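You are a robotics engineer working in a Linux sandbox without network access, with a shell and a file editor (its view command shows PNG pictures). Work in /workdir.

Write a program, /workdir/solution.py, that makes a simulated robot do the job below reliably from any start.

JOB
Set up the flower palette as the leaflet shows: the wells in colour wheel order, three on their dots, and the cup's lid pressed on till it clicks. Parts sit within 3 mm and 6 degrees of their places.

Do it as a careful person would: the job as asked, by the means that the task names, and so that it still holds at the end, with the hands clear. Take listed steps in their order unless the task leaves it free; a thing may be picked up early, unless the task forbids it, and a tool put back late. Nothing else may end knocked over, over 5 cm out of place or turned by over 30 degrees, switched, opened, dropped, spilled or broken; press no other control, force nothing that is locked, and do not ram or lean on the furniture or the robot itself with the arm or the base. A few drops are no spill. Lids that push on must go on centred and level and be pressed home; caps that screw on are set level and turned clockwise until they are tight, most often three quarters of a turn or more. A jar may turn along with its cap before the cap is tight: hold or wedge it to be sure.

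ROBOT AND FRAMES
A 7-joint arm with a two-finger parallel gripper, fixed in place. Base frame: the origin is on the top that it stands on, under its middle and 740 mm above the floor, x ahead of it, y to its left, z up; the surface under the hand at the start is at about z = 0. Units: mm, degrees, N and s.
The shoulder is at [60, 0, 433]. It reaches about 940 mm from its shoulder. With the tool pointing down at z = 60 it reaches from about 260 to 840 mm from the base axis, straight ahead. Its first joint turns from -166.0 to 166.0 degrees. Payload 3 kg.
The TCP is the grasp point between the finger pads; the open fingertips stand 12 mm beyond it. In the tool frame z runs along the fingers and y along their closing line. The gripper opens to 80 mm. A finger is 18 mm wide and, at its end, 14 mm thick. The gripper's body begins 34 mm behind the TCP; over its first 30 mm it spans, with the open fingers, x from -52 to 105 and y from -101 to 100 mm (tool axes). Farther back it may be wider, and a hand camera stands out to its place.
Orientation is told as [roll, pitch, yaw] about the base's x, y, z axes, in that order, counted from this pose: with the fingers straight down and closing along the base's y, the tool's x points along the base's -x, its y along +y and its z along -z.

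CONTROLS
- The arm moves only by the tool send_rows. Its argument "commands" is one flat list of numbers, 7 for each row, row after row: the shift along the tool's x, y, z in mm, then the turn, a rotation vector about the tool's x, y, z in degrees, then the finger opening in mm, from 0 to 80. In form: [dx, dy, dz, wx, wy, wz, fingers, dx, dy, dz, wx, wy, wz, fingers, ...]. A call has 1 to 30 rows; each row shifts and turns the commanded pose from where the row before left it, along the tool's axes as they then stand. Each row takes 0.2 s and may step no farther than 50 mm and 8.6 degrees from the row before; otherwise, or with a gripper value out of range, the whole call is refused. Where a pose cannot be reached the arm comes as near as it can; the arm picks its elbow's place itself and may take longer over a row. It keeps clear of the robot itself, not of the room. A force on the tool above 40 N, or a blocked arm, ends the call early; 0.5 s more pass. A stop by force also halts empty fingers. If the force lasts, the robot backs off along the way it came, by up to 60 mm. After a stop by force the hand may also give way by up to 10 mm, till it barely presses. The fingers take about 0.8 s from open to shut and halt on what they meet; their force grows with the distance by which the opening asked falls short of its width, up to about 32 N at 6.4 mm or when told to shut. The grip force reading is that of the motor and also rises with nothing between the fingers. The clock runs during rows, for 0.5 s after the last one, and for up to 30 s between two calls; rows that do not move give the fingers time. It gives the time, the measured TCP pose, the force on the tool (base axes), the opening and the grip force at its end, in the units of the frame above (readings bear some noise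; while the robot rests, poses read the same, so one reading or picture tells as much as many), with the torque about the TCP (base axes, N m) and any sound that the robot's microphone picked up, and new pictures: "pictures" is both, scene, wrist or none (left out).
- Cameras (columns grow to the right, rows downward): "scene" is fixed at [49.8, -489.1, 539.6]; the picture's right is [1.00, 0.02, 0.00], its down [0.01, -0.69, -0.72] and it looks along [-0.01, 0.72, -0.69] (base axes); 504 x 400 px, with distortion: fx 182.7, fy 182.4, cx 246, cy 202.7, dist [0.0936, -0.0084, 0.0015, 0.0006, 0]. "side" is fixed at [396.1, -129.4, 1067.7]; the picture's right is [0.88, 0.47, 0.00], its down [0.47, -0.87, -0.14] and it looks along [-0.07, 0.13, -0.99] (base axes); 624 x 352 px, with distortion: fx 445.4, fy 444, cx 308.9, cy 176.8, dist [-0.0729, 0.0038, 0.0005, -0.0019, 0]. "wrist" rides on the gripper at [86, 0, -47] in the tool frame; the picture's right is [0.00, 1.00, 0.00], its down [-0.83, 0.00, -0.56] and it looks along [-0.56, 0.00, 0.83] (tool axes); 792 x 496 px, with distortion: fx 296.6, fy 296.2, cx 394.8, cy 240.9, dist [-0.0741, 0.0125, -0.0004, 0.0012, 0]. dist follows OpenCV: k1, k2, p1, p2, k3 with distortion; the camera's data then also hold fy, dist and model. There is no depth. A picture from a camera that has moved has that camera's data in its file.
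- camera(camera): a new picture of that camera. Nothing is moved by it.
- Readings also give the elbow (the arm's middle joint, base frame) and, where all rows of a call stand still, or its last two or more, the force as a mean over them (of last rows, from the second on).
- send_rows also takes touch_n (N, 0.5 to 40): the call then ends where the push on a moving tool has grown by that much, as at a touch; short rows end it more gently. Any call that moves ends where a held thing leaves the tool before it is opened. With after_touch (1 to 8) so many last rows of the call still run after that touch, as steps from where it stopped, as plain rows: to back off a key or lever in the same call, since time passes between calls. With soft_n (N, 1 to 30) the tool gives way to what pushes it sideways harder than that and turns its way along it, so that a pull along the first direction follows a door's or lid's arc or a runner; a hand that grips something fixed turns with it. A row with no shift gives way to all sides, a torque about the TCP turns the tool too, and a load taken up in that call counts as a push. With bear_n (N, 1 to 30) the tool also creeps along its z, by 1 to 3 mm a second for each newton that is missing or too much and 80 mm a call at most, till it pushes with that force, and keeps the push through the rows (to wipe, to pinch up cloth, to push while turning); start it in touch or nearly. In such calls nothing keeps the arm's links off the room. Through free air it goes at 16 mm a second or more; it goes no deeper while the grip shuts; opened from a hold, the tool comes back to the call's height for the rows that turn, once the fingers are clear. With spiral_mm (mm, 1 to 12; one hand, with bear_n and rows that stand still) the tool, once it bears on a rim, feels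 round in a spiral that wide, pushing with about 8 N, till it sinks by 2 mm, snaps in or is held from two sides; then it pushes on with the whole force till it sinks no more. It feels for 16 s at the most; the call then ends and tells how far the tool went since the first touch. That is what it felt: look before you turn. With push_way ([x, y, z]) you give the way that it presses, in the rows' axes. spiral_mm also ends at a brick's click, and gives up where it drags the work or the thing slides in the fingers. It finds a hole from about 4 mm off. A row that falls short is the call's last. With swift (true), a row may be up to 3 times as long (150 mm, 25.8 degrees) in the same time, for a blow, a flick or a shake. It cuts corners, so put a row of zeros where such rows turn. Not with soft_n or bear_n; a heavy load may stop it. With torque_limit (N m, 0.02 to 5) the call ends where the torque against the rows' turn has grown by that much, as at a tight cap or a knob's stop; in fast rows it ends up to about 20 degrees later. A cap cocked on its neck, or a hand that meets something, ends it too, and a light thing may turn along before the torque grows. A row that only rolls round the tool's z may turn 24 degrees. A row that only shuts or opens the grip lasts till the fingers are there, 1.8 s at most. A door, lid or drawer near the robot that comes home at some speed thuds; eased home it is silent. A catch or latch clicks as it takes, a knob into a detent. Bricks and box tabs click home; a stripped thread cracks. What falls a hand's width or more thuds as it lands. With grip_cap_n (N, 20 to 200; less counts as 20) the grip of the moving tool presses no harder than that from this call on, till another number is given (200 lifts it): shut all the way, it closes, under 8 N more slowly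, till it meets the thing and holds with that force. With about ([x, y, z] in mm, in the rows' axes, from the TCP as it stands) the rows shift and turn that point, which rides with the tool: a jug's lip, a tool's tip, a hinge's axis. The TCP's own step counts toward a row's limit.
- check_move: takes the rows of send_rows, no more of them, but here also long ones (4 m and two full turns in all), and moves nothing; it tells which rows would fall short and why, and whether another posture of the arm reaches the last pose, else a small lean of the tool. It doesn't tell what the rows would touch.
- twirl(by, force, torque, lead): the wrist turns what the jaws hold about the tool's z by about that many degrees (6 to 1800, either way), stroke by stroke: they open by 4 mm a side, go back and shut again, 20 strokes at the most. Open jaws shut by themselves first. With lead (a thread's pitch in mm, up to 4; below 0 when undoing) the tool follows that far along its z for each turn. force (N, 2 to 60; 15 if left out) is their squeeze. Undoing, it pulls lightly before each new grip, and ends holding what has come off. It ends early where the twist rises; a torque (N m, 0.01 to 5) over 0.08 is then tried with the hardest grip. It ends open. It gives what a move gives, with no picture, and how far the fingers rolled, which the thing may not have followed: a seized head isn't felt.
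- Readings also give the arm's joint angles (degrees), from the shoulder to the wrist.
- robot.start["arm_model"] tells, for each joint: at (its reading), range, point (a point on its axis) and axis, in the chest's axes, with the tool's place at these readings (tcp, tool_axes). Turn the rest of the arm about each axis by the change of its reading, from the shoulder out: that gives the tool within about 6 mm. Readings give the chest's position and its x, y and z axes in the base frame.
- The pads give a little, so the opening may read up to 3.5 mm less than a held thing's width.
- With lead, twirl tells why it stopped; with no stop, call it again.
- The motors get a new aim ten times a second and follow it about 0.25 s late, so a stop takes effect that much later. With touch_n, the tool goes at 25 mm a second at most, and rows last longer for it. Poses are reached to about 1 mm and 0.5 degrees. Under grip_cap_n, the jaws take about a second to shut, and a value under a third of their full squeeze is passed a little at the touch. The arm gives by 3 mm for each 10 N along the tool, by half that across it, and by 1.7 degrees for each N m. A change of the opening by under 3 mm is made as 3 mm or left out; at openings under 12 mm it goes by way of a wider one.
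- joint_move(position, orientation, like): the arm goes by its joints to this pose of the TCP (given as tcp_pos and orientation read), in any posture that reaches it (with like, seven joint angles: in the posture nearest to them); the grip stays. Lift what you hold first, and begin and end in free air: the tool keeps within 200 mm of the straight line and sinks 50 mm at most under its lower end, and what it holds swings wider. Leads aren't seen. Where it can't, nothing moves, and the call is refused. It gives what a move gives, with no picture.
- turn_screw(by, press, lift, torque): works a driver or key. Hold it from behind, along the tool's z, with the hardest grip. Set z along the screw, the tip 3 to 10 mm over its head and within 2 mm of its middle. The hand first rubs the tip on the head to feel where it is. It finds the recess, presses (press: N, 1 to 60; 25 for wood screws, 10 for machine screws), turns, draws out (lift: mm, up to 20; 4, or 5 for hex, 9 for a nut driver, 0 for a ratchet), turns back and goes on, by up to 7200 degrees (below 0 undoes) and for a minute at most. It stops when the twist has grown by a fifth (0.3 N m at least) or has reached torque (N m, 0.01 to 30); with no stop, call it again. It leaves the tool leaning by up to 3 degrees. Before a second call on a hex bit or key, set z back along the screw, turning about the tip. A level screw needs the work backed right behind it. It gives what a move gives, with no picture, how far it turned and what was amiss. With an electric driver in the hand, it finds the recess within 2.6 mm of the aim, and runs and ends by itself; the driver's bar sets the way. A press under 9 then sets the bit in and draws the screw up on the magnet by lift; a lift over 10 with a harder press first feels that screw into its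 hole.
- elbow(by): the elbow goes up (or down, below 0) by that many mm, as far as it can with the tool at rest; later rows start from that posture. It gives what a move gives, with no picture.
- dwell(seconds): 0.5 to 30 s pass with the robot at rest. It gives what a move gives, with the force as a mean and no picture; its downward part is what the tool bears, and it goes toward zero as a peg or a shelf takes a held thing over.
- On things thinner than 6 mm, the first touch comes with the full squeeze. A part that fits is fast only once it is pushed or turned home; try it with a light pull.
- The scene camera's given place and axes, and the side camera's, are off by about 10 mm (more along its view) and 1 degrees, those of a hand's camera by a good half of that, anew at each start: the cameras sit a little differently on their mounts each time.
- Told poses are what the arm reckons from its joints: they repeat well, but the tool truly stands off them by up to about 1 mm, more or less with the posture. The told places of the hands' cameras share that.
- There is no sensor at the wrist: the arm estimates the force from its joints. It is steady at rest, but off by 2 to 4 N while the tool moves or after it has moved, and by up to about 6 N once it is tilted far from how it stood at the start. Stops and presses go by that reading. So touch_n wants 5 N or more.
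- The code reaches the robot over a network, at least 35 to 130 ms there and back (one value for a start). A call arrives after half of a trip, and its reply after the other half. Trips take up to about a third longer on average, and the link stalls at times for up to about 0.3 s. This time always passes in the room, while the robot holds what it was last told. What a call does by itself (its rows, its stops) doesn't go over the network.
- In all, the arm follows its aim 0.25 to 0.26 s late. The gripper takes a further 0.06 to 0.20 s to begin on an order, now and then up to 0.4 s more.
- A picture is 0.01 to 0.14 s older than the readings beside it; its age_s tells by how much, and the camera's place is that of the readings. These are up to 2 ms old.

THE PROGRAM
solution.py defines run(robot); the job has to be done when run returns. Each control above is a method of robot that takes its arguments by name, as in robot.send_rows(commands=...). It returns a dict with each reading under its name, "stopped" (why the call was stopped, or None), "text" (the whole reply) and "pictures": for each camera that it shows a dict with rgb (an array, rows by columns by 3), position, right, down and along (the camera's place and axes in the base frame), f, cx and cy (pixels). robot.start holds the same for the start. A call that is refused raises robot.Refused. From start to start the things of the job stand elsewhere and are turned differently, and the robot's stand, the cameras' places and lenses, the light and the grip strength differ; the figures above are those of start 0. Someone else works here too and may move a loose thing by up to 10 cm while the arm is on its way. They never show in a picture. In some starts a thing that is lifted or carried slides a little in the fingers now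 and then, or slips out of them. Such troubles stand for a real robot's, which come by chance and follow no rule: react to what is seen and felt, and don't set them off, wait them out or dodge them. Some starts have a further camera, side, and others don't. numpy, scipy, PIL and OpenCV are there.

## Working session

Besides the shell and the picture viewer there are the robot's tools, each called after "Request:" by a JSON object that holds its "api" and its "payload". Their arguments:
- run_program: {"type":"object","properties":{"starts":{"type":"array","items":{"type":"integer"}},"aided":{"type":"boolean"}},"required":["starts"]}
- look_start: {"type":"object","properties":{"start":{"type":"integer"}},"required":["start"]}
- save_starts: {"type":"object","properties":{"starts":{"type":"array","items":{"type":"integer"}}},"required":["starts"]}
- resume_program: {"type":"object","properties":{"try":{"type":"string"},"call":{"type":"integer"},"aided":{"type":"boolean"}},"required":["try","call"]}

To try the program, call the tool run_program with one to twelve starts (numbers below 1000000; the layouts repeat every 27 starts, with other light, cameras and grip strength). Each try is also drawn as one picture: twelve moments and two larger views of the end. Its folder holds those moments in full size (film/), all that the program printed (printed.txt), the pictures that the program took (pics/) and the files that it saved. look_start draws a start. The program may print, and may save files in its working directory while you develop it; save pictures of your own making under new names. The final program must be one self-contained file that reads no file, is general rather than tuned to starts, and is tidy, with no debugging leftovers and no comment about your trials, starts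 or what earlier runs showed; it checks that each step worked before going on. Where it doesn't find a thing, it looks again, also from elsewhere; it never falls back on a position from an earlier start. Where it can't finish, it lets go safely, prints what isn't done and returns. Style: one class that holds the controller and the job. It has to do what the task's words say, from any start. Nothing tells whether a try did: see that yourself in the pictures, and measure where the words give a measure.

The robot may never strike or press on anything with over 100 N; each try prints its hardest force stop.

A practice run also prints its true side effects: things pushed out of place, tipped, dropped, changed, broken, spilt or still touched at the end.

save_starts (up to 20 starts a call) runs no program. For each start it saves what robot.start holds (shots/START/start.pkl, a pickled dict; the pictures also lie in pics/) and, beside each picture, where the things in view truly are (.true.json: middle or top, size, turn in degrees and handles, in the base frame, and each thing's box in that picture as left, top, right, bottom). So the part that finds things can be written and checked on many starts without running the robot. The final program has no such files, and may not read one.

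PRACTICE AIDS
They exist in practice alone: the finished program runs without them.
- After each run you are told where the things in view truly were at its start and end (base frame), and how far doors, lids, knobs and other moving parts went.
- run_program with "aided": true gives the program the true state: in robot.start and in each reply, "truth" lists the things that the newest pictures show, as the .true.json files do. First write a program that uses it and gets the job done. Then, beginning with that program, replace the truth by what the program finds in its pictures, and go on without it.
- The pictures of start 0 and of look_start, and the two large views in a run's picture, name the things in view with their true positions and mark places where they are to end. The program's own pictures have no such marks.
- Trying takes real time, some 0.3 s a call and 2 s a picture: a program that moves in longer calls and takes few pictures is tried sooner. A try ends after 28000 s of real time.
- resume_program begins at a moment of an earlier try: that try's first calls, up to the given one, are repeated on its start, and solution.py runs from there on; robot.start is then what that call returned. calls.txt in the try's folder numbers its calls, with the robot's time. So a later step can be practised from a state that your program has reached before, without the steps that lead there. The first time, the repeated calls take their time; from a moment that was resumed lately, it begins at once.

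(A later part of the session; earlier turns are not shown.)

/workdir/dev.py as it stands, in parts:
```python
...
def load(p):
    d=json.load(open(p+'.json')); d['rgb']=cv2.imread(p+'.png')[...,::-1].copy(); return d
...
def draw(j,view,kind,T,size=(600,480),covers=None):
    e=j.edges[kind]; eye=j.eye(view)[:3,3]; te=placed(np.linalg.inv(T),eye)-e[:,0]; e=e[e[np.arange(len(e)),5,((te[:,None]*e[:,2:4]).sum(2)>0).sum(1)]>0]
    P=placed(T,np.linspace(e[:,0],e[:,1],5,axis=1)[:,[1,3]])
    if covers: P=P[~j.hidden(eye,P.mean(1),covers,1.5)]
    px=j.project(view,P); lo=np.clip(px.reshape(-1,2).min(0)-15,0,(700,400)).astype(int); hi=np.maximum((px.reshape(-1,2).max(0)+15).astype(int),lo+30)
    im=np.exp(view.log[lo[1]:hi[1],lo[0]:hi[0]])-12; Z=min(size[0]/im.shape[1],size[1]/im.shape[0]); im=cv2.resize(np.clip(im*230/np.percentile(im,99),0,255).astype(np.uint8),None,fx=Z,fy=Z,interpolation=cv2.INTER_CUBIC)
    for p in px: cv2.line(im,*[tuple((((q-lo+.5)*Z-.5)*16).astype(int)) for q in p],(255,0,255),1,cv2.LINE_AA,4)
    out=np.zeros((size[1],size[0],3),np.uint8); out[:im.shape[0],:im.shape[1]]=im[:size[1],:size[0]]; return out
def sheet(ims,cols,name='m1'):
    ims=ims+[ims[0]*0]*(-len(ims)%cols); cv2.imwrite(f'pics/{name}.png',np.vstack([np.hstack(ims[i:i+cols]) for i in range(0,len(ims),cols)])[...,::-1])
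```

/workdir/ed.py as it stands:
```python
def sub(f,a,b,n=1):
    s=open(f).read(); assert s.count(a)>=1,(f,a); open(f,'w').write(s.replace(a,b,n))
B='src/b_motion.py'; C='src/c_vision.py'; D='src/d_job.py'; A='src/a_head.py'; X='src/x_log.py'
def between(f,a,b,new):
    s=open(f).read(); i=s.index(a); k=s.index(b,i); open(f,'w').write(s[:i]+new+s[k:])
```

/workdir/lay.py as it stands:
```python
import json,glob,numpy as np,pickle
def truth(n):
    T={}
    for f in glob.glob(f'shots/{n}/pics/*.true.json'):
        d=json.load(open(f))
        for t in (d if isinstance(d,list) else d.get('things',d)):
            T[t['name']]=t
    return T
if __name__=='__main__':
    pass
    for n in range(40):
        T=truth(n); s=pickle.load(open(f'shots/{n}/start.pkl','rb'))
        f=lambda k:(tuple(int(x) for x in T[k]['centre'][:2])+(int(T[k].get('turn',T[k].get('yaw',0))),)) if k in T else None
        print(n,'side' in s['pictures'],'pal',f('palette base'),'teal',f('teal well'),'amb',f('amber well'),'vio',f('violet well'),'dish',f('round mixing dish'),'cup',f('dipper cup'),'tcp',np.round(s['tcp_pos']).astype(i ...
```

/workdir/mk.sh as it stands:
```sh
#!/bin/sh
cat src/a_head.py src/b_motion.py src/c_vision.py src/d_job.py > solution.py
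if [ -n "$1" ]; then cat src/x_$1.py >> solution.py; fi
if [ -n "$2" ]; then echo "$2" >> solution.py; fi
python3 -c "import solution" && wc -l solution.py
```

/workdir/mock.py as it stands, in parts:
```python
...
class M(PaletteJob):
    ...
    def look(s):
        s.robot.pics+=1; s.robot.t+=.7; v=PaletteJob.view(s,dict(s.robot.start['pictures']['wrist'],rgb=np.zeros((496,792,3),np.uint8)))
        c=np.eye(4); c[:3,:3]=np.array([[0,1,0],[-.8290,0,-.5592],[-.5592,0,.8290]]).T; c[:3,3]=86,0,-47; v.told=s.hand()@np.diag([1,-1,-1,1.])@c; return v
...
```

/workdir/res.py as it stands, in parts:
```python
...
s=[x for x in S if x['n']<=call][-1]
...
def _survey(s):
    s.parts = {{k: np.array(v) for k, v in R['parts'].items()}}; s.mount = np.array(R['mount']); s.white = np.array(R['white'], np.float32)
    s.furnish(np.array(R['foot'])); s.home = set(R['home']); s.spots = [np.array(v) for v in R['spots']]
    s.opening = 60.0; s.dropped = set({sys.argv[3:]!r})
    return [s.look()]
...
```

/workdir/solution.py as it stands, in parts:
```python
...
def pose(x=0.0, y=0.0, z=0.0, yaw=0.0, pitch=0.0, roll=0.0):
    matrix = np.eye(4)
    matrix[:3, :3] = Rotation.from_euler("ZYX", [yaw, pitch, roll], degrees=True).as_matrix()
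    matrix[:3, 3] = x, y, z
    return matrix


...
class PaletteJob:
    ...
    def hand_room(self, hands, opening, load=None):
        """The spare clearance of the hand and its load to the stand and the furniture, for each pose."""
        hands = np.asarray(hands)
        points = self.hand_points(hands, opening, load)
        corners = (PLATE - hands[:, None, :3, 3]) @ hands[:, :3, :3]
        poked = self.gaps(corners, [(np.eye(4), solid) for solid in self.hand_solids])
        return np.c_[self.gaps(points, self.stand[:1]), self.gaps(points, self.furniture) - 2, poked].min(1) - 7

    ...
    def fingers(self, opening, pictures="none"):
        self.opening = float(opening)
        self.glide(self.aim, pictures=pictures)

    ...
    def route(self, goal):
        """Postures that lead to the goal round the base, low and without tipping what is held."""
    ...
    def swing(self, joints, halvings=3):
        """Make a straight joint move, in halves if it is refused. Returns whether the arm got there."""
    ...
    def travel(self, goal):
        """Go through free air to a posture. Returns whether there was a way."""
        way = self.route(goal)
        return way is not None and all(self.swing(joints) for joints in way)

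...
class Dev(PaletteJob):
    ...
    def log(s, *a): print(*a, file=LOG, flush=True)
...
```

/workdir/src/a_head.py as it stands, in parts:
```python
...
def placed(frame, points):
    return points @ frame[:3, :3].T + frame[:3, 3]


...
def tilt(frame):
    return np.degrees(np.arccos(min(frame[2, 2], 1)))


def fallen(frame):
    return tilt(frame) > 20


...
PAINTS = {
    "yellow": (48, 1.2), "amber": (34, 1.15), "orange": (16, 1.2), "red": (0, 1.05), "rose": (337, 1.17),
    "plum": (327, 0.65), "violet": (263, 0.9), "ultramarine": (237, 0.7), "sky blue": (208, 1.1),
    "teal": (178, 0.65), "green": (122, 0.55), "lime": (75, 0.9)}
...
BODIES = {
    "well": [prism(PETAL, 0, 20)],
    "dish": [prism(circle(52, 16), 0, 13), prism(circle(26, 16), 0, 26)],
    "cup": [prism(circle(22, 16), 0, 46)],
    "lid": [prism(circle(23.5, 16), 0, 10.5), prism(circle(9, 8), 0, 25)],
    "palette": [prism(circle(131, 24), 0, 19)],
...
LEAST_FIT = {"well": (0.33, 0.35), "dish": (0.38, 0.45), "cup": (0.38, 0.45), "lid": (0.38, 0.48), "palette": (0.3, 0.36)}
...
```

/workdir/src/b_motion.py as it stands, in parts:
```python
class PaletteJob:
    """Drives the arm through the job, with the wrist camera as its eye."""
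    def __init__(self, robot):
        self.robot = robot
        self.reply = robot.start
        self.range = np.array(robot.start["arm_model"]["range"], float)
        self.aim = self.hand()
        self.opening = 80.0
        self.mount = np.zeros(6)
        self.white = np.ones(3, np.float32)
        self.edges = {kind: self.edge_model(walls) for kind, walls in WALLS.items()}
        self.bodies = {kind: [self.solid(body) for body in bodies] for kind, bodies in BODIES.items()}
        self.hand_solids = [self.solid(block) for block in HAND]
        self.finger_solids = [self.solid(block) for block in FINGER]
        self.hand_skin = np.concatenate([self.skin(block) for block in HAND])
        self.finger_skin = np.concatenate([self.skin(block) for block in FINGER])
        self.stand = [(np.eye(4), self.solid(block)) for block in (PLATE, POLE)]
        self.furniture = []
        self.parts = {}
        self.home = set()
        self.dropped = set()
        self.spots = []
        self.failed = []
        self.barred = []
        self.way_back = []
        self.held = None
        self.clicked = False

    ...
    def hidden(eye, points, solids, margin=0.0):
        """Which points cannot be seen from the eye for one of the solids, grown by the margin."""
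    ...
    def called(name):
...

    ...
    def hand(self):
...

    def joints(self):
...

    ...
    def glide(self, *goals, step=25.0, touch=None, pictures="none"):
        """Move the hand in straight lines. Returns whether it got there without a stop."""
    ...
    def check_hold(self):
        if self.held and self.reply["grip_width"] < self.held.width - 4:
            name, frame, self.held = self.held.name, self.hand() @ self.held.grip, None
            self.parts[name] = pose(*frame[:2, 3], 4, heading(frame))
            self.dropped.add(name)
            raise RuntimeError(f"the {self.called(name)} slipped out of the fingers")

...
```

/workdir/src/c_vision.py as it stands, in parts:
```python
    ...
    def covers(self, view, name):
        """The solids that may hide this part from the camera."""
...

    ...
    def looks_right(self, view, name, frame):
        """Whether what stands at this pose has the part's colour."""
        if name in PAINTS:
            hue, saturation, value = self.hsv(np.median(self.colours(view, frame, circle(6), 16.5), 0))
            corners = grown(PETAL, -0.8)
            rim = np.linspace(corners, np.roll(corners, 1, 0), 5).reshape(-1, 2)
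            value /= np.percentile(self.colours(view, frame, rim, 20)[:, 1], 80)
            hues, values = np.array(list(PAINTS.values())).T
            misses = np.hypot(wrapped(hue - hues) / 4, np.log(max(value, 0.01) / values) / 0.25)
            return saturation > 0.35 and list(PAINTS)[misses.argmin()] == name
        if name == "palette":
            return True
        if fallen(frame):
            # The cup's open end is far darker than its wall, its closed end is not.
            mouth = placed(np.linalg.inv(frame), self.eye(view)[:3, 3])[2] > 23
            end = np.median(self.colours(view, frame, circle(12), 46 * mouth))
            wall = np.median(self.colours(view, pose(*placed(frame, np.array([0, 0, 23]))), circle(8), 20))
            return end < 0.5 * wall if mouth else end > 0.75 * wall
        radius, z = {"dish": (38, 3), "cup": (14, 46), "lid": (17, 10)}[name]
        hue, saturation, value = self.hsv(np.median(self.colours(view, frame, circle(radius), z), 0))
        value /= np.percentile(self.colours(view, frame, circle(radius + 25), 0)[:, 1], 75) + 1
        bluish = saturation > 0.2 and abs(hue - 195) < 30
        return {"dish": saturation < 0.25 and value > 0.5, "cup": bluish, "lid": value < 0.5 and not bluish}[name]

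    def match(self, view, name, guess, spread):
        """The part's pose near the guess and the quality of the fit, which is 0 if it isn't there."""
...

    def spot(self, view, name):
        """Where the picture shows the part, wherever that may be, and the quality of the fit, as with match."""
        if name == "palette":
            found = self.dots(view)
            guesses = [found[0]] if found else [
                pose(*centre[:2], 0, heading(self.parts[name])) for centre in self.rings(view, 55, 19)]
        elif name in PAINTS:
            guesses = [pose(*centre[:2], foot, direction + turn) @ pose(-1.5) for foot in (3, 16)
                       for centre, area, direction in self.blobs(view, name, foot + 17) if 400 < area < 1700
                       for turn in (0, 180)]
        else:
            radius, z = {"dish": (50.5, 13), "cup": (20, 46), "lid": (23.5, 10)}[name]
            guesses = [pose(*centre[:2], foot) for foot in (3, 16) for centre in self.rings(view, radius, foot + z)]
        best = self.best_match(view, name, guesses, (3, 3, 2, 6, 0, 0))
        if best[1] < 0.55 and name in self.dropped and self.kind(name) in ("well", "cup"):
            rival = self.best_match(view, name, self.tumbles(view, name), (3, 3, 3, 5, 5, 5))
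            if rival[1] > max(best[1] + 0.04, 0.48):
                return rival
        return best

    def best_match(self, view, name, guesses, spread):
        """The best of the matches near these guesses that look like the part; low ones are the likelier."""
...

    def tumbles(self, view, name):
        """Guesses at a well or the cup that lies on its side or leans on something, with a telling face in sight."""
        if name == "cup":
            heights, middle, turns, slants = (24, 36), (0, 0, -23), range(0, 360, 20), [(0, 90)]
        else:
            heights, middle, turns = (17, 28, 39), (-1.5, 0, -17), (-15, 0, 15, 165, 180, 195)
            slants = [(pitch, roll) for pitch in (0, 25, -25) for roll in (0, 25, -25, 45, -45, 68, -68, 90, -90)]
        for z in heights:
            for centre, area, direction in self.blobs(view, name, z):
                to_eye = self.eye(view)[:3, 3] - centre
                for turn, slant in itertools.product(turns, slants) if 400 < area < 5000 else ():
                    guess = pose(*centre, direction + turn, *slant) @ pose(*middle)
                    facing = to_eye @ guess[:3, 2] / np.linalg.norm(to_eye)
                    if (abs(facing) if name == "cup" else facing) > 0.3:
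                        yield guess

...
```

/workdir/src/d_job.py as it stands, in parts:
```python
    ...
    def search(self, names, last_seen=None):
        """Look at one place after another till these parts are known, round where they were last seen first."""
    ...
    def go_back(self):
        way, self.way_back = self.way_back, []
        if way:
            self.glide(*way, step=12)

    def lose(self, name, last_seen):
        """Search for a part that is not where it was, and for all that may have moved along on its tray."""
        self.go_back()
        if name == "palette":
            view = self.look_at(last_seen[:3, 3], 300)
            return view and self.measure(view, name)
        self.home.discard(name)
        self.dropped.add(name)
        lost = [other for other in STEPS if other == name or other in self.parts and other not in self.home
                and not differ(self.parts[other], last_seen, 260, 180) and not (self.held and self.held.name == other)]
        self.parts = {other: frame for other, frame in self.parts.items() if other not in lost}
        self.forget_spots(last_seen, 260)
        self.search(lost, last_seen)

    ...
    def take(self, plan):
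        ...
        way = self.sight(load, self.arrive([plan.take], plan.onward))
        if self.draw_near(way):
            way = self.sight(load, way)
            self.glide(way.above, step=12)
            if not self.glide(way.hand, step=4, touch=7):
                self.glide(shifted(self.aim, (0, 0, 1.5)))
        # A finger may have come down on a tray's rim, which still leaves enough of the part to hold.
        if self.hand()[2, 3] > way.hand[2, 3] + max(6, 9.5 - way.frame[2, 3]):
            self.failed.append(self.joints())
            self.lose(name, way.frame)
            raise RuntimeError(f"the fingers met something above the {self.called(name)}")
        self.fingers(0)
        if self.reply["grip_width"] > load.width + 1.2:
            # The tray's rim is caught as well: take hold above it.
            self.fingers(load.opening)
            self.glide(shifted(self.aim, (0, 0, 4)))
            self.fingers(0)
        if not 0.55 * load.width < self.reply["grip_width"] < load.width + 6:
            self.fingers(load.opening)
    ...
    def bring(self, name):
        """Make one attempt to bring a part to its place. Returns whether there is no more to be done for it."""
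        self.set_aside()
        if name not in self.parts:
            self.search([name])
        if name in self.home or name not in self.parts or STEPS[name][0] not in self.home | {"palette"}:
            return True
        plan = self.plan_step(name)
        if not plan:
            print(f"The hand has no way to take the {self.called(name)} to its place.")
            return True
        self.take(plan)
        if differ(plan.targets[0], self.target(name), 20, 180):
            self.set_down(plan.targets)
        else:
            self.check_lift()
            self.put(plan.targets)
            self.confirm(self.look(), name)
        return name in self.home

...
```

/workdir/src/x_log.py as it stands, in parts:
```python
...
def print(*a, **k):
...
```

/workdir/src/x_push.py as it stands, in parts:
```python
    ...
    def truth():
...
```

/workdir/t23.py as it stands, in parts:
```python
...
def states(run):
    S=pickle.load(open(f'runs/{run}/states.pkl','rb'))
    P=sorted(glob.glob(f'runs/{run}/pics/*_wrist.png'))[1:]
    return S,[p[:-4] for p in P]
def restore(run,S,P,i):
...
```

```bash
cd /workdir && python3 - <<'E'
from ed import *
between(C,'''        best = self.best_match(view, name, guesses, (3, 3, 2, 6, 0, 0))''','''    def tumbles''','''        matches = self.matches(view, name, guesses, (3, 3, 2, 6, 0, 0))
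        best = self.likeliest(view, name, matches)
        if best[1] < 0.55 and name in self.lost and self.kind(name) in ("well", "cup"):
            tumbled = self.matches(view, name, self.tumbles(view, name), (3, 3, 3, 5, 5, 5))
            return self.likeliest(view, name, matches + [(frame, fit - 0.04) for frame, fit in tumbled if fit > 0.5])
        return best

    def matches(self, view, name, guesses, spread):
        """The matches near these guesses. Those that lie high count for less."""
        kind, found = self.kind(name), []
        for guess in guesses:
            top = placed(guess, np.array([[0, 0, 20.0]]))
            if not self.hidden(self.eye(view)[:3, 3], top, self.covers(view, name))[0]:
                frame, quality = self.match(view, name, guess, spread)
                quality -= 0.003 * max(placed(guess, BODIES[kind][0])[:, 2].min() - 3, 0)
                found += [(frame, quality)] if quality > LEAST_FIT[kind][1] else []
        return found

    def likeliest(self, view, name, matches):
        """The best match that looks like the part, and is not in line with another thing."""
        eye = self.eye(view)[:3, 3]
        others = [frame for other, frame in self.parts.items() if other in PAINTS and other != name]
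        for frame, quality in sorted(matches, key=lambda match: -match[1]):
            *lines, line = [placed(thing, np.array([0, 0, 17])) - eye for thing in others + [frame]]
            if all(np.linalg.norm(np.cross(line, other)) > 14 * np.linalg.norm(other) for other in lines):
                if self.looks_right(view, name, frame):
                    return frame, quality
                others.append(frame)
        return None, 0.0

''')
sub(C,'''(24, 36), (0, 0, -23), range(0, 360, 20), [(0, 90)]''','''(24, 37, 50), (0, 0, -23), range(0, 360, 20), [(0, 90), (0, 20)]''')
sub(C,'''        if fallen(frame):
            # The cup''','''        if tilt(frame) > 55:
            # The cup''')
sub(B,"self.dropped = set()","self.lost = {}")
between(B,'''            name, frame, self.held = self.held.name''','''            raise RuntimeError(f"the {self.called(name)} slipped''','''            name, grip, self.held = self.held.name, self.held.grip, None
            self.lost[name] = self.hand() @ grip
            del self.parts[name]
''')
sub(D,'''        self.dropped.add(name)
''','''        self.lost[name] = last_seen
''')
sub(D,'''            self.search([name])
''','''            self.search([name], self.lost.get(name))
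''')
sub(D,'''        way, self.way_back = self.way_back, []
        if way:
            self.glide(*way, step=12)
''','''        way, self.way_back = self.way_back, self.way_back[-1:]
        if way:
            self.glide(*way, step=12)
        self.way_back = []
''')
sub(D,'''            self.failed.append(self.joints())
            self.lose(name, way.frame)
''','''            self.barred += [way.hand] * 3
            self.lose(name, way.frame)
''')
sub('res.py',"s.dropped = set({sys.argv[3:]!r})","s.lost = {{n: s.hand() for n in {sys.argv[3:]!r}}}")
E
grep -n "dropped" src/[a-d]*.py
cat > t48.py <<'E'
# offline check of spot() with tumbles on the stress runs: all views, parts that are fallen or have a look-alike
exec(open('t23.py').read().split("if __name__")[0])
from multiprocessing import Pool
cv2.setNumThreads(1)
NAMES = {'dish': 'round mixing dish', 'cup': 'dipper cup', 'lid': 'dipper lid', 'palette': 'palette base', **{n: n + ' well' for n in PAINTS}}
def mid(n,f): return placed(f,np.array([0,0,BODIES[PaletteJob.kind(n)][-1][:,2].max()/2]))
def one(a):
    run,i=a; S,P=states(run); s=S[i]; j,v=restore(run,S,P,i); out=[]
    T=s['truth']
    good={n:f for n,f in s['parts'].items() if n=='palette' or np.linalg.norm(mid(n,f)-T[NAMES[n]]['centre'])<8}
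    for n in [*PAINTS,'cup']:
        if NAMES[n] not in T or (s['held'] and s['held']['name']==n): continue
        t=T[NAMES[n]]
        if t['tilt']<15: continue
        j.parts={k:f for k,f in good.items() if k!=n and (i%2 or k in s['home'] or k=='palette')}; j.lost={n:None}
        f,q=j.spot(v,n)
        if q: out.append((run,i,n,t['tilt'],round(q,2),int(np.linalg.norm(mid(n,f)-t['centre'])),int(tilt(f)),f))
    return out
if __name__=='__main__':
    jobs=[]
    for run in sorted(os.path.basename(r) for r in glob.glob('runs/035_*')):
        S,P=states(run); jobs+=[(run,i) for i,s in enumerate(S) if s['caller']=='look_at' and i>10 and any(t['tilt']>=15 for t in s['truth'].values())][::3]
    print(len(jobs)); R=sum(Pool(os.cpu_count()).map(one,jobs,1),[]); pickle.dump(R,open('t48.pkl','wb'))
    ok=[r for r in R if r[5]<=8 and abs(r[3]-r[6])<15]
    print('right',len(ok),np.percentile([r[4] for r in ok],[0,10,50,90]),sorted({(r[0][9:],r[2],r[3]) for r in ok}))
    for r in R:
        if not(r[5]<=8 and abs(r[3]-r[6])<15): print(r[:7])
E
nproc; time timeout 560 python3 t48.py
```

```text
2
252
right 30 [0.46  0.537 0.615 0.69 ] [('1', 'orange', 26), ('10', 'cup', 24), ('10', 'yellow', 33), ('2', 'yellow', 48), ('3', 'cup', 19), ('3', 'sky blue', 90)]
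('035_start0', 30, 'yellow', 90, np.float64(0.59), 182, 0)
('035_start0', 73, 'rose', 180, np.float64(0.53), 184, 0)
('035_start0', 175, 'green', 180, np.float64(0.71), 190, 0)
('035_start1', 35, 'yellow', 90, np.float64(0.45), 197, 0)
('035_start1', 84, 'rose', 180, np.float64(0.44), 154, 0)
('035_start1', 124, 'violet', 90, np.float64(0.66), 169, 0)
('035_start1', 159, 'orange', 26, np.float64(0.52), 37, 44)
('035_start1', 181, 'green', 180, np.float64(0.59), 12, 0)
('035_start1', 190, 'green', 180, np.float64(0.58), 12, 0)
('035_start1', 196, 'violet', 90, np.float64(0.46), 8, 28)
('035_start1', 202, 'violet', 90, np.float64(0.48), 21, 26)
('035_start1', 251, 'violet', 90, np.float64(0.51), 596, 97)
('035_start10', 219, 'cup', 24, np.float64(0.46), 39, 0)
('035_start2', 102, 'violet', 90, np.float64(0.66), 12, 0)
('035_start2', 181, 'sky blue', 90, np.float64(0.46), 12, 0)
('035_start2', 200, 'sky blue', 90, np.float64(0.53), 448, 90)
('035_start2', 222, 'cup', 90, np.float64(0.58), 80, 0)
('035_start2', 228, 'sky blue', 90, np.float64(0.48), 897, 71)
('035_start2', 228, 'cup', 90, np.float64(0.64), 88, 0)
('035_start3', 230, 'sky blue', 90, np.float64(0.46), 127, 0)
('035_start3', 243, 'sky blue', 90, np.float64(0.63), 125, 0)
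('035_start3', 246, 'cup', 19, np.float64(0.6), 334, 0)
('035_start3', 258, 'cup', 19, np.float64(0.71), 333, 0)
('035_start3', 290, 'sky blue', 90, np.float64(0.55), 1138, 21)
('035_start8', 58, 'rose', 143, np.float64(0.7), 237, 0)
real	7m48.518s
user	15m9.008s
sys	0m3.937s
```

```bash
cd /workdir && sed -i "s#P=sorted(glob.glob(f'runs/{run}/pics/\*_wrist.png'))\[1:\]#P=sorted(glob.glob(f'runs/{run}/pics/*_wrist.png'),key=lambda p:int(os.path.basename(p).split('_')[0]))[1:]#" t23.py && cat > t49.py <<'E'
exec(open('t23.py').read().split("if __name__")[0])
R=pickle.load(open('t48.pkl','rb')); ims=[]
for r in R:
    if not(r[5]<=8 and abs(r[3]-r[6])<15) and r[0][9:] not in '08':
        S,P=states(r[0]); j,v=restore(r[0],S,P,r[1]); im=draw(j,v,j.kind(r[2]),r[7],(220,180)); cv2.putText(im,f'{r[0][9:]}/{r[1]} {r[2]} {r[4]}',(2,12),0,.42,(255,255,0),1); ims.append(im)
        if r[1] in (35,124): print(len(S),len(P))
sheet(ims,7)
E
python3 t49.py; ls runs/035_start1/pics | sed -n '1,6p;100,104p'
```

```text
320 320
320 320
000_scene.json
000_scene.png
000_side.json
000_side.png
000_wrist.json
000_wrist.png
126_wrist.png
128_wrist.json
128_wrist.png
130_wrist.json
130_wrist.png
```

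View /workdir/pics/m1.png

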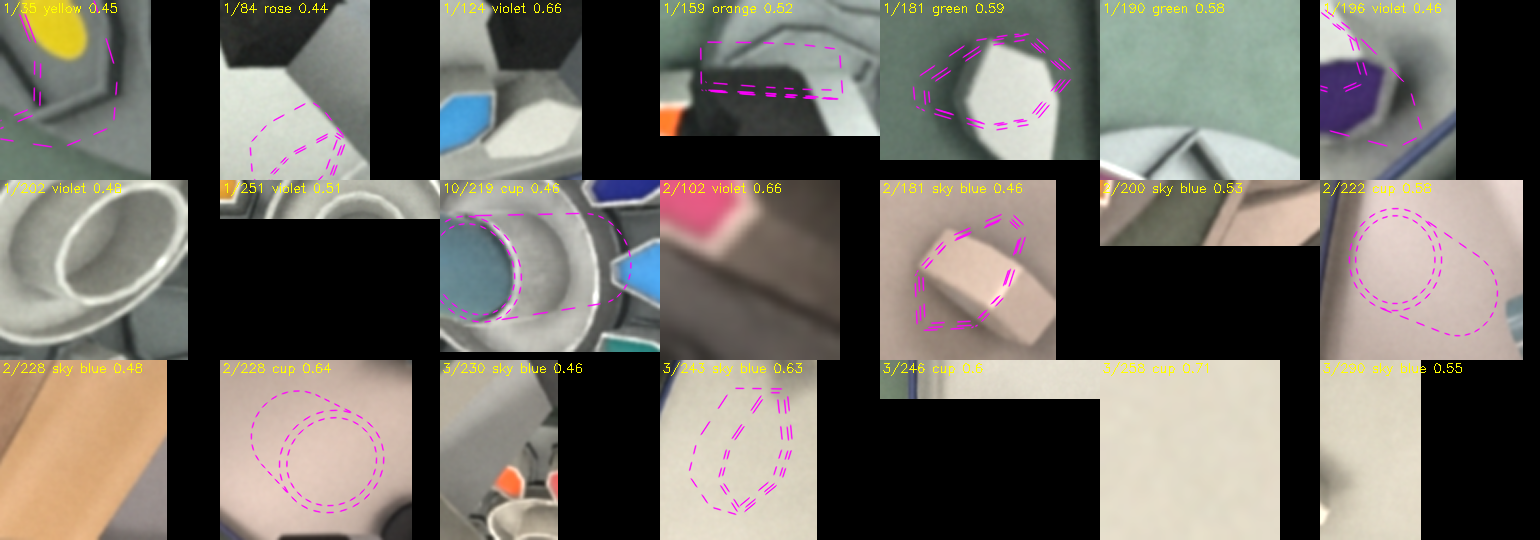

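```bash
cd /workdir && ls runs/035_start1/pics | sort -n | tail -2; time timeout 570 python3 t48.py && sed -i "s/ and r\[0\]\[9:\] not in '08'//" t49.py && python3 t49.py
```

```text
1037_wrist.json
1037_wrist.png
252
right 35 [0.47  0.54  0.62  0.686] [('1', 'orange', 26), ('1', 'yellow', 90), ('10', 'cup', 24), ('10', 'yellow', 33), ('2', 'yellow', 48), ('3', 'cup', 19), ('3', 'sky blue', 90), ('8', 'yellow', 36)]
('035_start1', 93, 'orange', 26, np.float64(0.57), 11, 19)
('035_start1', 127, 'orange', 26, np.float64(0.6), 11, 19)
('035_start1', 130, 'orange', 26, np.float64(0.5), 17, 25)
('035_start1', 165, 'violet', 90, np.float64(0.53), 12, 28)
('035_start1', 178, 'orange', 26, np.float64(0.56), 11, 33)
('035_start1', 181, 'orange', 26, np.float64(0.52), 13, 27)
('035_start1', 187, 'orange', 26, np.float64(0.54), 18, 38)
('035_start1', 196, 'orange', 26, np.float64(0.59), 12, 17)
('035_start1', 235, 'violet', 90, np.float64(0.51), 9, 97)
('035_start1', 251, 'violet', 90, np.float64(0.55), 10, 99)
('035_start1', 285, 'orange', 26, np.float64(0.53), 23, 95)
('035_start10', 219, 'cup', 24, np.float64(0.46), 39, 0)
('035_start3', 243, 'cup', 19, np.float64(0.58), 8, 0)
('035_start3', 249, 'cup', 19, np.float64(0.68), 10, 23)
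real	8m6.892s
user	16m1.930s
sys	0m3.214s
```

View /workdir/pics/m1.png

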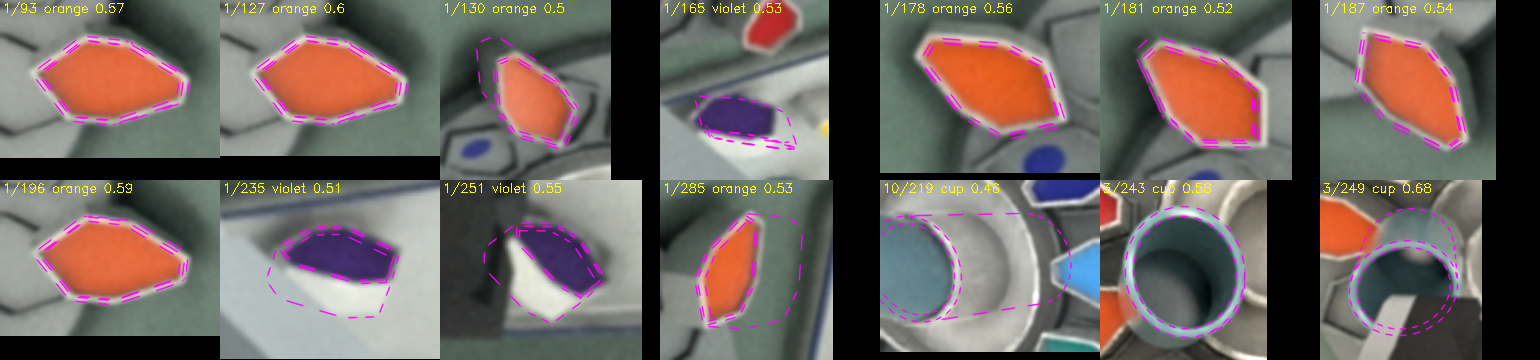

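```bash
cd /workdir && cat > src/x_drop.py <<'E'

# ---- dev: drop some parts once on their way ----
DONE = set()
def _travel(s, goal):
    if not hasattr(s, 'rng'):
        s.rng = np.random.default_rng(int(abs(s.robot.start['pictures']['wrist']['f']) * 1000) + SEED)
        s.drop = list(s.rng.choice(list(PAINTS), 3, replace=False)) + [s.rng.choice(['cup', 'lid', 'dish', 'cup'])]
    n = s.held and s.held.name
    way = n and n not in DONE and n in s.drop and s.route(goal)
    if not way: return PaletteJob.travel(s, goal)
    DONE.add(n); way = [s.joints()] + way; x = s.rng.uniform(0, len(way) - 1); k = int(x)
    for j in way[1:k + 1] + [way[k] + (x - k) * (way[k + 1] - way[k])]: s.swing(j)
    hand = s.aim @ pose(pitch=s.rng.uniform(-10, 10), roll=s.rng.uniform(-8, 8))
    if s.hand_room([hand], 60, s.held)[0] > 10: s.glide(hand)
    load, s.held = s.held, None
    s.fingers(load.width + 8)
    s.lost[n] = s.hand() @ load.grip; del s.parts[n]
    s.look(); s.log('DROPPED', n, s.robot.truth.get(NAMES[n]))
    raise RuntimeError('dropped ' + n)
Dev.travel = _travel
SEED = 0
E
cat > dl.py <<'E'
import re,ast,glob,sys
for r in sorted(glob.glob('runs/%s_*'%sys.argv[1])):
    print(r)
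    for l in open(r+'/log.txt'):
        if l.startswith('DROPPED') and '{' in l:
            t=ast.literal_eval(l[l.index('{'):]); print('  ',t['name'][:10],[int(x) for x in t['centre']],'tilt',t['tilt'],end=';')
    print()
E
./mk.sh log && python3 mock.py 9 21 | tail -2; ./mk.sh log && cat src/x_drop.py >> solution.py && python3 -c "import solution" && echo ok
```

```text
1437 solution.py
The palette is set up.
  t 588 calls 375 pics 131 cpu 14 ['cal6', 'amber:via(-0,-25)', 'unreach', 'violet:via(-0,-25)', 'unreach', 'teal:via(-0,-25)']
1437 solution.py
ok
```

Request:
{"api": "run_program", "payload": {"starts": [5,9,11,13,14,17], "aided": true}}

```text
start 5: the program ran to its end; ended at 2130 s after 1200 calls; force stops 0; side effects: none; picture: runs/036_start5/film.png
truly, at the start (base frame, mm): palette base middle [363.0, -42.0, 10.0], turned -136.0 degrees; yellow well middle [569.0, 145.0, 14.0], turned -147.0 degrees; amber well middle [98.0, -198.0, 14.0], turned -140.0 degrees; orange well middle [377.0, 233.0, 10.0], turned -39.0 degrees; red well middle [578.0, 32.0, 14.0], turned -136.0 degrees; rose well middle [622.0, 197.0, 14.0], turned -124.0 degrees; plum well middle [682.0, 136.0, 14.0], turned -137.0 degrees; violet well middle [41.0, -245.0, 14.0], turned -130.0 degrees; ultramarine well middle [561.0, 258.0, 14.0], turned -138.0 degrees; sky blue well middle [517.0, 93.0, 14.0], turned -126.0 degrees; teal well middle [155.0, -151.0, 14.0], turned -144.0 degrees; green well middle [456.0, 153.0, 14.0], turned -127.0 degrees; lime well middle [630.0, 84.0, 14.0], turned -140.0 degrees; round mixing dish middle [222.0, -266.0, 17.0], turned 40.0 degrees; dipper cup middle [106.0, -310.0, 27.0], turned 40.0 degrees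; dipper lid middle [159.0, -374.0, 17.0], turned 40.0 degrees
truly, at the end (base frame, mm): palette base middle [363.0, -42.0, 10.0], turned -136.0 degrees; yellow well middle [427.0, -110.0, 24.0], turned -136.0 degrees; amber well middle [385.0, -134.0, 24.0], turned -166.0 degrees; orange well middle [337.0, -132.0, 24.0], turned 164.0 degrees; red well middle [552.0, 10.0, 20.0], turned 119.0 degrees; rose well middle [272.0, -65.0, 24.0], turned 104.0 degrees; plum well middle [494.0, 17.0, 16.0], turned -163.0 degrees; violet well middle [298.0, 25.0, 24.0], turned 45.0 degrees; ultramarine well middle [340.0, 48.0, 24.0], turned 14.0 degrees; sky blue well middle [389.0, 49.0, 24.0], turned -17.0 degrees; teal well middle [431.0, 23.0, 24.0], turned -46.0 degrees; green well middle [454.0, -20.0, 24.0], turned -76.0 degrees; lime well middle [453.0, -68.0, 24.0], turned -106.0 degrees; round mixing dish middle [273.0, -227.0, 26.0], turned 51.0 degrees; dipper cup middle [106.0, -310.0, 27.0], turned 40.0 degrees; dipper lid middle [159.0, -374.0, 17.0], turned 40.0 degrees
A step didn't work: the dish slipped out of the fingers.
A step didn't work: dropped dish.
A step didn't work: the yellow well stands differently than it seemed.
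A step didn't work: dropped red.
A step didn't work: the red well was not where it had been.
A step didn't work: dropped plum.
A step didn't work: the fingers met something above the plum well.
A step didn't work: the fingers met something above the plum well.
A step didn't work: the fingers met something above the plum well.
A step didn't work: the plum well stands differently than it seemed.
A step didn't work: the fingers met something above the plum well.
A step didn't work: the plum well stands differently than it seemed.
A step didn't work: dropped sky blue.
The hand has no way to take the sky blue well to its place.
A step didn't work: the dish was not where it had been.
A step didn't work: the dish was not where it had been.
A step didn't work: the dish was not where it had been.
A step didn't work: the fingers met something above the plum well.
A step didn't work: the fingers met something above the plum well.
A step didn't work: the fingers met something above the plum well.
A step didn't work: the plum well stands differently than it seemed.
A step didn't work: the fingers met something above the plum well.
A step didn't work: the fingers met something above the plum well.
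A step didn't work: the plum well stands differently than it seemed.
A step didn't work: the fingers met something above the plum well.
A step didn't work: the fingers met something above the plum well.
A step didn't work: the fingers met something above the plum well.
A step didn't work: the fingers met something above the plum well.
A step didn't work: the plum well stands differently than it seemed.
A step didn't work: the fingers met something above the plum well.
A step didn't work: the plum well stands differently than it seemed.
Not in place: dish, red well, plum well, cup, lid.
t 2129.7 calls 1200

start 9: the program ran to its end; ended at 1153 s after 744 calls; force stops 0; side effects: none; picture: runs/036_start9/film.png
truly, at the start (base frame, mm): palette base middle [336.0, -106.0, 10.0], turned -136.0 degrees; yellow well middle [538.0, 115.0, 14.0], turned -150.0 degrees; amber well middle [55.0, -242.0, 14.0], turned -144.0 degrees; orange well middle [480.0, 179.0, 14.0], turned -126.0 degrees; red well middle [540.0, 2.0, 14.0], turned -139.0 degrees; rose well middle [593.0, 165.0, 14.0], turned -127.0 degrees; plum well middle [650.0, 101.0, 14.0], turned -140.0 degrees; violet well middle [-5.0, -285.0, 14.0], turned -134.0 degrees; ultramarine well middle [535.0, 228.0, 14.0], turned -141.0 degrees; sky blue well middle [483.0, 66.0, 14.0], turned -129.0 degrees; teal well middle [115.0, -198.0, 14.0], turned -148.0 degrees; green well middle [418.0, 146.0, 14.0], turned 7.0 degrees; lime well middle [595.0, 51.0, 14.0], turned -143.0 degrees; round mixing dish middle [174.0, -317.0, 17.0], turned 36.0 degrees; dipper cup middle [56.0, -354.0, 27.0], turned 36.0 degrees; dipper lid middle [105.0, -421.0, 17.0], turned 36.0 degrees
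truly, at the end (base frame, mm): palette base middle [336.0, -106.0, 10.0], turned -136.0 degrees; yellow well middle [400.0, -173.0, 24.0], turned -137.0 degrees; amber well middle [358.0, -197.0, 24.0], turned -167.0 degrees; orange well middle [309.0, -195.0, 24.0], turned 164.0 degrees; red well middle [268.0, -170.0, 24.0], turned 134.0 degrees; rose well middle [245.0, -127.0, 24.0], turned 103.0 degrees; plum well middle [503.0, -66.0, 10.0], turned 3.0 degrees; violet well middle [271.0, -38.0, 24.0], turned 43.0 degrees; ultramarine well middle [314.0, -14.0, 24.0], turned 14.0 degrees; sky blue well middle [363.0, -16.0, 24.0], turned -17.0 degrees; teal well middle [404.0, -41.0, 24.0], turned -46.0 degrees; green well middle [428.0, -84.0, 24.0], turned -77.0 degrees; lime well middle [425.0, -132.0, 24.0], turned -107.0 degrees; round mixing dish middle [336.0, -105.0, 27.0], turned 92.0 degrees; dipper cup middle [336.0, -105.0, 41.0], turned 110.0 degrees; dipper lid middle [336.0, -105.0, 70.0], turned 140.0 degrees
A step didn't work: dropped dish.
A step didn't work: dropped red.
A step didn't work: the red well was not where it had been.
A step didn't work: the red well was not where it had been.
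A step didn't work: dropped plum.
A step didn't work: dropped sky blue.
Not in place: plum well.
t 1153.4 calls 744

start 11: the program ran to its end; ended at 2153 s after 1149 calls; force stops 0; side effects: none; picture: runs/036_start11/film.png
truly, at the start (base frame, mm): palette base middle [297.0, -126.0, 10.0], turned -130.0 degrees; yellow well middle [499.0, 74.0, 14.0], turned -147.0 degrees; amber well middle [0.0, -256.0, 14.0], turned -146.0 degrees; orange well middle [303.0, 162.0, 10.0], turned 126.0 degrees; red well middle [507.0, -39.0, 14.0], turned -136.0 degrees; rose well middle [551.0, 126.0, 14.0], turned -124.0 degrees; plum well middle [612.0, 66.0, 14.0], turned -137.0 degrees; violet well middle [-61.0, -298.0, 14.0], turned -136.0 degrees; ultramarine well middle [490.0, 187.0, 14.0], turned -138.0 degrees; sky blue well middle [446.0, 22.0, 14.0], turned -126.0 degrees; teal well middle [61.0, -214.0, 14.0], turned -150.0 degrees; green well middle [446.0, 129.0, 14.0], turned 81.0 degrees; lime well middle [559.0, 13.0, 14.0], turned -140.0 degrees; round mixing dish middle [117.0, -335.0, 17.0], turned 34.0 degrees; dipper cup middle [-3.0, -369.0, 27.0], turned 34.0 degrees; dipper lid middle [44.0, -437.0, 17.0], turned 34.0 degrees
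truly, at the end (base frame, mm): palette base middle [297.0, -126.0, 10.0], turned -130.0 degrees; yellow well middle [368.0, -186.0, 24.0], turned -130.0 degrees; amber well middle [329.0, -214.0, 24.0], turned -160.0 degrees; orange well middle [280.0, -218.0, 24.0], turned 170.0 degrees; red well middle [510.0, -32.0, 14.0], turned 91.0 degrees; rose well middle [209.0, -158.0, 24.0], turned 110.0 degrees; plum well middle [204.0, -110.0, 24.0], turned 80.0 degrees; violet well middle [225.0, -65.0, 24.0], turned 50.0 degrees; ultramarine well middle [264.0, -38.0, 24.0], turned 21.0 degrees; sky blue well middle [313.0, -33.0, 24.0], turned -10.0 degrees; teal well middle [357.0, -54.0, 24.0], turned -40.0 degrees; green well middle [385.0, -93.0, 24.0], turned -70.0 degrees; lime well middle [389.0, -142.0, 24.0], turned -100.0 degrees; round mixing dish middle [188.0, -297.0, 26.0], turned 49.0 degrees; dipper cup middle [-3.0, -369.0, 27.0], turned 34.0 degrees; dipper lid middle [44.0, -437.0, 17.0], turned 34.0 degrees
A step didn't work: dropped dish.
A step didn't work: the dish was not where it had been.
A step didn't work: the dish was not where it had been.
A step didn't work: dropped red.
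A step didn't work: dropped plum.
A step didn't work: dropped sky blue.
A step didn't work: the dish was not where it had been.
Not in place: dish, red well, cup, lid.
t 2152.5 calls 1149

start 13: the program ran to its end; ended at 1050 s after 637 calls; force stops 0; side effects: none; picture: runs/036_start13/film.png
truly, at the start (base frame, mm): palette base middle [404.0, -11.0, 10.0], turned -133.0 degrees; yellow well middle [605.0, 180.0, 14.0], turned -147.0 degrees; amber well middle [131.0, -152.0, 14.0], turned -146.0 degrees; orange well middle [496.0, 360.0, 10.0], turned -44.0 degrees; red well middle [613.0, 67.0, 14.0], turned -136.0 degrees; rose well middle [657.0, 232.0, 14.0], turned -124.0 degrees; plum well middle [718.0, 172.0, 14.0], turned -137.0 degrees; violet well middle [70.0, -193.0, 14.0], turned -136.0 degrees; ultramarine well middle [596.0, 293.0, 14.0], turned -138.0 degrees; sky blue well middle [552.0, 128.0, 14.0], turned -126.0 degrees; teal well middle [193.0, -111.0, 14.0], turned -150.0 degrees; green well middle [491.0, 189.0, 14.0], turned -127.0 degrees; lime well middle [665.0, 119.0, 14.0], turned -140.0 degrees; round mixing dish middle [248.0, -232.0, 17.0], turned 34.0 degrees; dipper cup middle [127.0, -264.0, 27.0], turned 34.0 degrees; dipper lid middle [174.0, -333.0, 17.0], turned 34.0 degrees
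truly, at the end (base frame, mm): palette base middle [404.0, -11.0, 10.0], turned -133.0 degrees; yellow well middle [471.0, -76.0, 24.0], turned -133.0 degrees; amber well middle [431.0, -101.0, 24.0], turned -164.0 degrees; orange well middle [382.0, -103.0, 24.0], turned 167.0 degrees; red well middle [618.0, 69.0, 14.0], turned 80.0 degrees; rose well middle [313.0, -39.0, 24.0], turned 107.0 degrees; plum well middle [312.0, 10.0, 24.0], turned 77.0 degrees; violet well middle [336.0, 53.0, 24.0], turned 46.0 degrees; ultramarine well middle [376.0, 79.0, 24.0], turned 17.0 degrees; sky blue well middle [427.0, 82.0, 27.0], turned -22.0 degrees; teal well middle [468.0, 57.0, 24.0], turned -44.0 degrees; green well middle [493.0, 16.0, 24.0], turned -73.0 degrees; lime well middle [495.0, -33.0, 24.0], turned -103.0 degrees; round mixing dish middle [298.0, -197.0, 26.0], turned 46.0 degrees; dipper cup middle [127.0, -264.0, 27.0], turned 34.0 degrees; dipper lid middle [174.0, -333.0, 17.0], turned 34.0 degrees
A step didn't work: dropped dish.
A step didn't work: the dish was not where it had been.
A step didn't work: the dish was not where it had been.
A step didn't work: the dish was not where it had been.
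A step didn't work: the dish was not where it had been.
A step didn't work: the dish was not where it had been.
A step didn't work: the dish was not where it had been.
A step didn't work: dropped red.
A step didn't work: dropped plum.
A step didn't work: dropped sky blue.
The hand has no way to take the sky blue well to its place.
A step didn't work: the dish was not where it had been.
A step didn't work: the dish was not where it had been.
A step didn't work: the dish was not where it had been.
A step didn't work: the dish was not where it had been.
A step didn't work: the dish was not where it had been.
A step didn't work: the dish was not where it had been.
A step didn't work: the dish was not where it had been.
The hand has no way to take the sky blue well to its place.
A step didn't work: the dish was not where it had been.
A step didn't work: the dish was not where it had been.
A step didn't work: the dish was not where it had been.
A step didn't work: the dish was not where it had been.
A step didn't work: the dish was not where it had been.
A step didn't work: the dish was not where it had been.
A step didn't work: the dish was not where it had been.
The hand has no way to take the sky blue well to its place.
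Not in place: dish, red well, sky blue well, cup, lid.
t 1049.6 calls 637

start 14: the program ran to its end; ended at 1369 s after 852 calls; force stops 0; side effects: none; picture: runs/036_start14/film.png
truly, at the start (base frame, mm): palette base middle [302.0, 119.0, 10.0], turned -95.0 degrees; yellow well middle [300.0, 405.0, 14.0], turned -102.0 degrees; amber well middle [195.0, -225.0, 14.0], turned -76.0 degrees; orange well middle [119.0, 358.0, 10.0], turned -160.0 degrees; red well middle [386.0, 331.0, 14.0], turned -91.0 degrees; rose well middle [300.0, 479.0, 14.0], turned -79.0 degrees; plum well middle [386.0, 479.0, 14.0], turned -92.0 degrees; violet well middle [214.0, -297.0, 14.0], turned -66.0 degrees; ultramarine well middle [214.0, 479.0, 14.0], turned -93.0 degrees; sky blue well middle [300.0, 331.0, 14.0], turned -81.0 degrees; teal well middle [177.0, -154.0, 14.0], turned -80.0 degrees; green well middle [219.0, 360.0, 14.0], turned 125.0 degrees; lime well middle [386.0, 405.0, 14.0], turned -95.0 degrees; round mixing dish middle [309.0, -142.0, 17.0], turned 104.0 degrees; dipper cup middle [300.0, -267.0, 27.0], turned 104.0 degrees; dipper lid middle [380.0, -246.0, 17.0], turned 104.0 degrees
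truly, at the end (base frame, mm): palette base middle [302.0, 119.0, 10.0], turned -95.0 degrees; yellow well middle [396.0, 112.0, 24.0], turned -95.0 degrees; amber well middle [379.0, 66.0, 24.0], turned -124.0 degrees; orange well middle [343.0, 34.0, 24.0], turned -155.0 degrees; red well middle [392.0, 316.0, 20.0], turned 180.0 degrees; rose well middle [248.0, 41.0, 24.0], turned 146.0 degrees; plum well middle [364.0, 263.0, 16.0], turned -178.0 degrees; violet well middle [208.0, 126.0, 24.0], turned 86.0 degrees; ultramarine well middle [225.0, 172.0, 24.0], turned 56.0 degrees; sky blue well middle [270.0, -186.0, 20.0], turned -22.0 degrees; teal well middle [309.0, 213.0, 24.0], turned -5.0 degrees; green well middle [355.0, 196.0, 24.0], turned -34.0 degrees; lime well middle [386.0, 160.0, 24.0], turned -64.0 degrees; round mixing dish middle [302.0, 119.0, 27.0], turned 175.0 degrees; dipper cup middle [302.0, 119.0, 41.0], turned -170.0 degrees; dipper lid middle [302.0, 119.0, 70.0], turned -140.0 degrees
A step didn't work: the dish was not where it had been.
A step didn't work: dropped dish.
A step didn't work: dropped red.
A step didn't work: the arm can't get there.
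A step didn't work: dropped plum.
A step didn't work: dropped sky blue.
A step didn't work: the sky blue well was not where it had been.
The hand has no way to take the sky blue well to its place.
The hand has no way to take the sky blue well to its place.
The hand has no way to take the sky blue well to its place.
Not in place: red well, plum well, sky blue well.
t 1369.4 calls 852

start 17: the program ran to its end; ended at 1152 s after 738 calls; force stops 0; side effects: none; picture: runs/036_start17/film.png
truly, at the start (base frame, mm): palette base middle [280.0, -126.0, 10.0], turned -134.0 degrees; yellow well middle [499.0, 74.0, 14.0], turned -147.0 degrees; amber well middle [-12.0, -298.0, 14.0], turned -123.0 degrees; orange well middle [405.0, 237.0, 10.0], turned 123.0 degrees; red well middle [507.0, -39.0, 14.0], turned -136.0 degrees; rose well middle [551.0, 126.0, 14.0], turned -124.0 degrees; plum well middle [612.0, 66.0, 14.0], turned -137.0 degrees; violet well middle [-51.0, -360.0, 14.0], turned -113.0 degrees; ultramarine well middle [490.0, 187.0, 14.0], turned -138.0 degrees; sky blue well middle [446.0, 22.0, 14.0], turned -126.0 degrees; teal well middle [28.0, -235.0, 14.0], turned -127.0 degrees; green well middle [310.0, 159.0, 10.0], turned 131.0 degrees; lime well middle [559.0, 13.0, 14.0], turned -140.0 degrees; round mixing dish middle [127.0, -325.0, 17.0], turned 57.0 degrees; dipper cup middle [29.0, -402.0, 27.0], turned 57.0 degrees; dipper lid middle [99.0, -447.0, 17.0], turned 57.0 degrees
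truly, at the end (base frame, mm): palette base middle [297.0, -141.0, 10.0], turned -134.0 degrees; yellow well middle [364.0, -207.0, 24.0], turned -134.0 degrees; amber well middle [323.0, -232.0, 24.0], turned -165.0 degrees; orange well middle [274.0, -232.0, 24.0], turned 167.0 degrees; red well middle [232.0, -209.0, 24.0], turned 136.0 degrees; rose well middle [207.0, -166.0, 24.0], turned 106.0 degrees; plum well middle [441.0, -74.0, 16.0], turned 48.0 degrees; violet well middle [229.0, -75.0, 24.0], turned 46.0 degrees; ultramarine well middle [272.0, -51.0, 24.0], turned 16.0 degrees; sky blue well middle [320.0, -50.0, 24.0], turned -14.0 degrees; teal well middle [363.0, -74.0, 24.0], turned -44.0 degrees; green well middle [387.0, -115.0, 24.0], turned -74.0 degrees; lime well middle [388.0, -164.0, 24.0], turned -104.0 degrees; round mixing dish middle [185.0, -294.0, 25.0], turned 70.0 degrees; dipper cup middle [29.0, -402.0, 27.0], turned 57.0 degrees; dipper lid middle [99.0, -447.0, 17.0], turned 57.0 degrees
A step didn't work: dropped dish.
A step didn't work: the dish was not where it had been.
A step didn't work: the dish was not where it had been.
A step didn't work: the dish was not where it had been.
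A step didn't work: the dish was not where it had been.
A step didn't work: the dish was not where it had been.
A step didn't work: the dish was not where it had been.
A step didn't work: the red well was not where it had been.
A step didn't work: dropped red.
A step didn't work: the rose well slipped out of the fingers.
A step didn't work: dropped plum.
A step didn't work: dropped sky blue.
A step didn't work: the dish was not where it had been.
A step didn't work: the dish was not where it had been.
A step didn't work: the dish was not where it had been.
A step didn't work: the dish was not where it had been.
A step didn't work: the dish was not where it had been.
A step didn't work: the dish was not where it had been.
A step didn't work: the dish was not where it had been.
A step didn't work: the dish was not where it had been.
A step didn't work: the dish was not where it had been.
A step didn't work: the dish was not where it had been.
A step didn't work: the dish was not where it had been.
A step didn't work: the dish was not where it had been.
A step didn't work: the dish was not where it had been.
A step didn't work: the dish was not where it had been.
Not in place: dish, plum well, cup, lid.
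t 1152.1 calls 738
```

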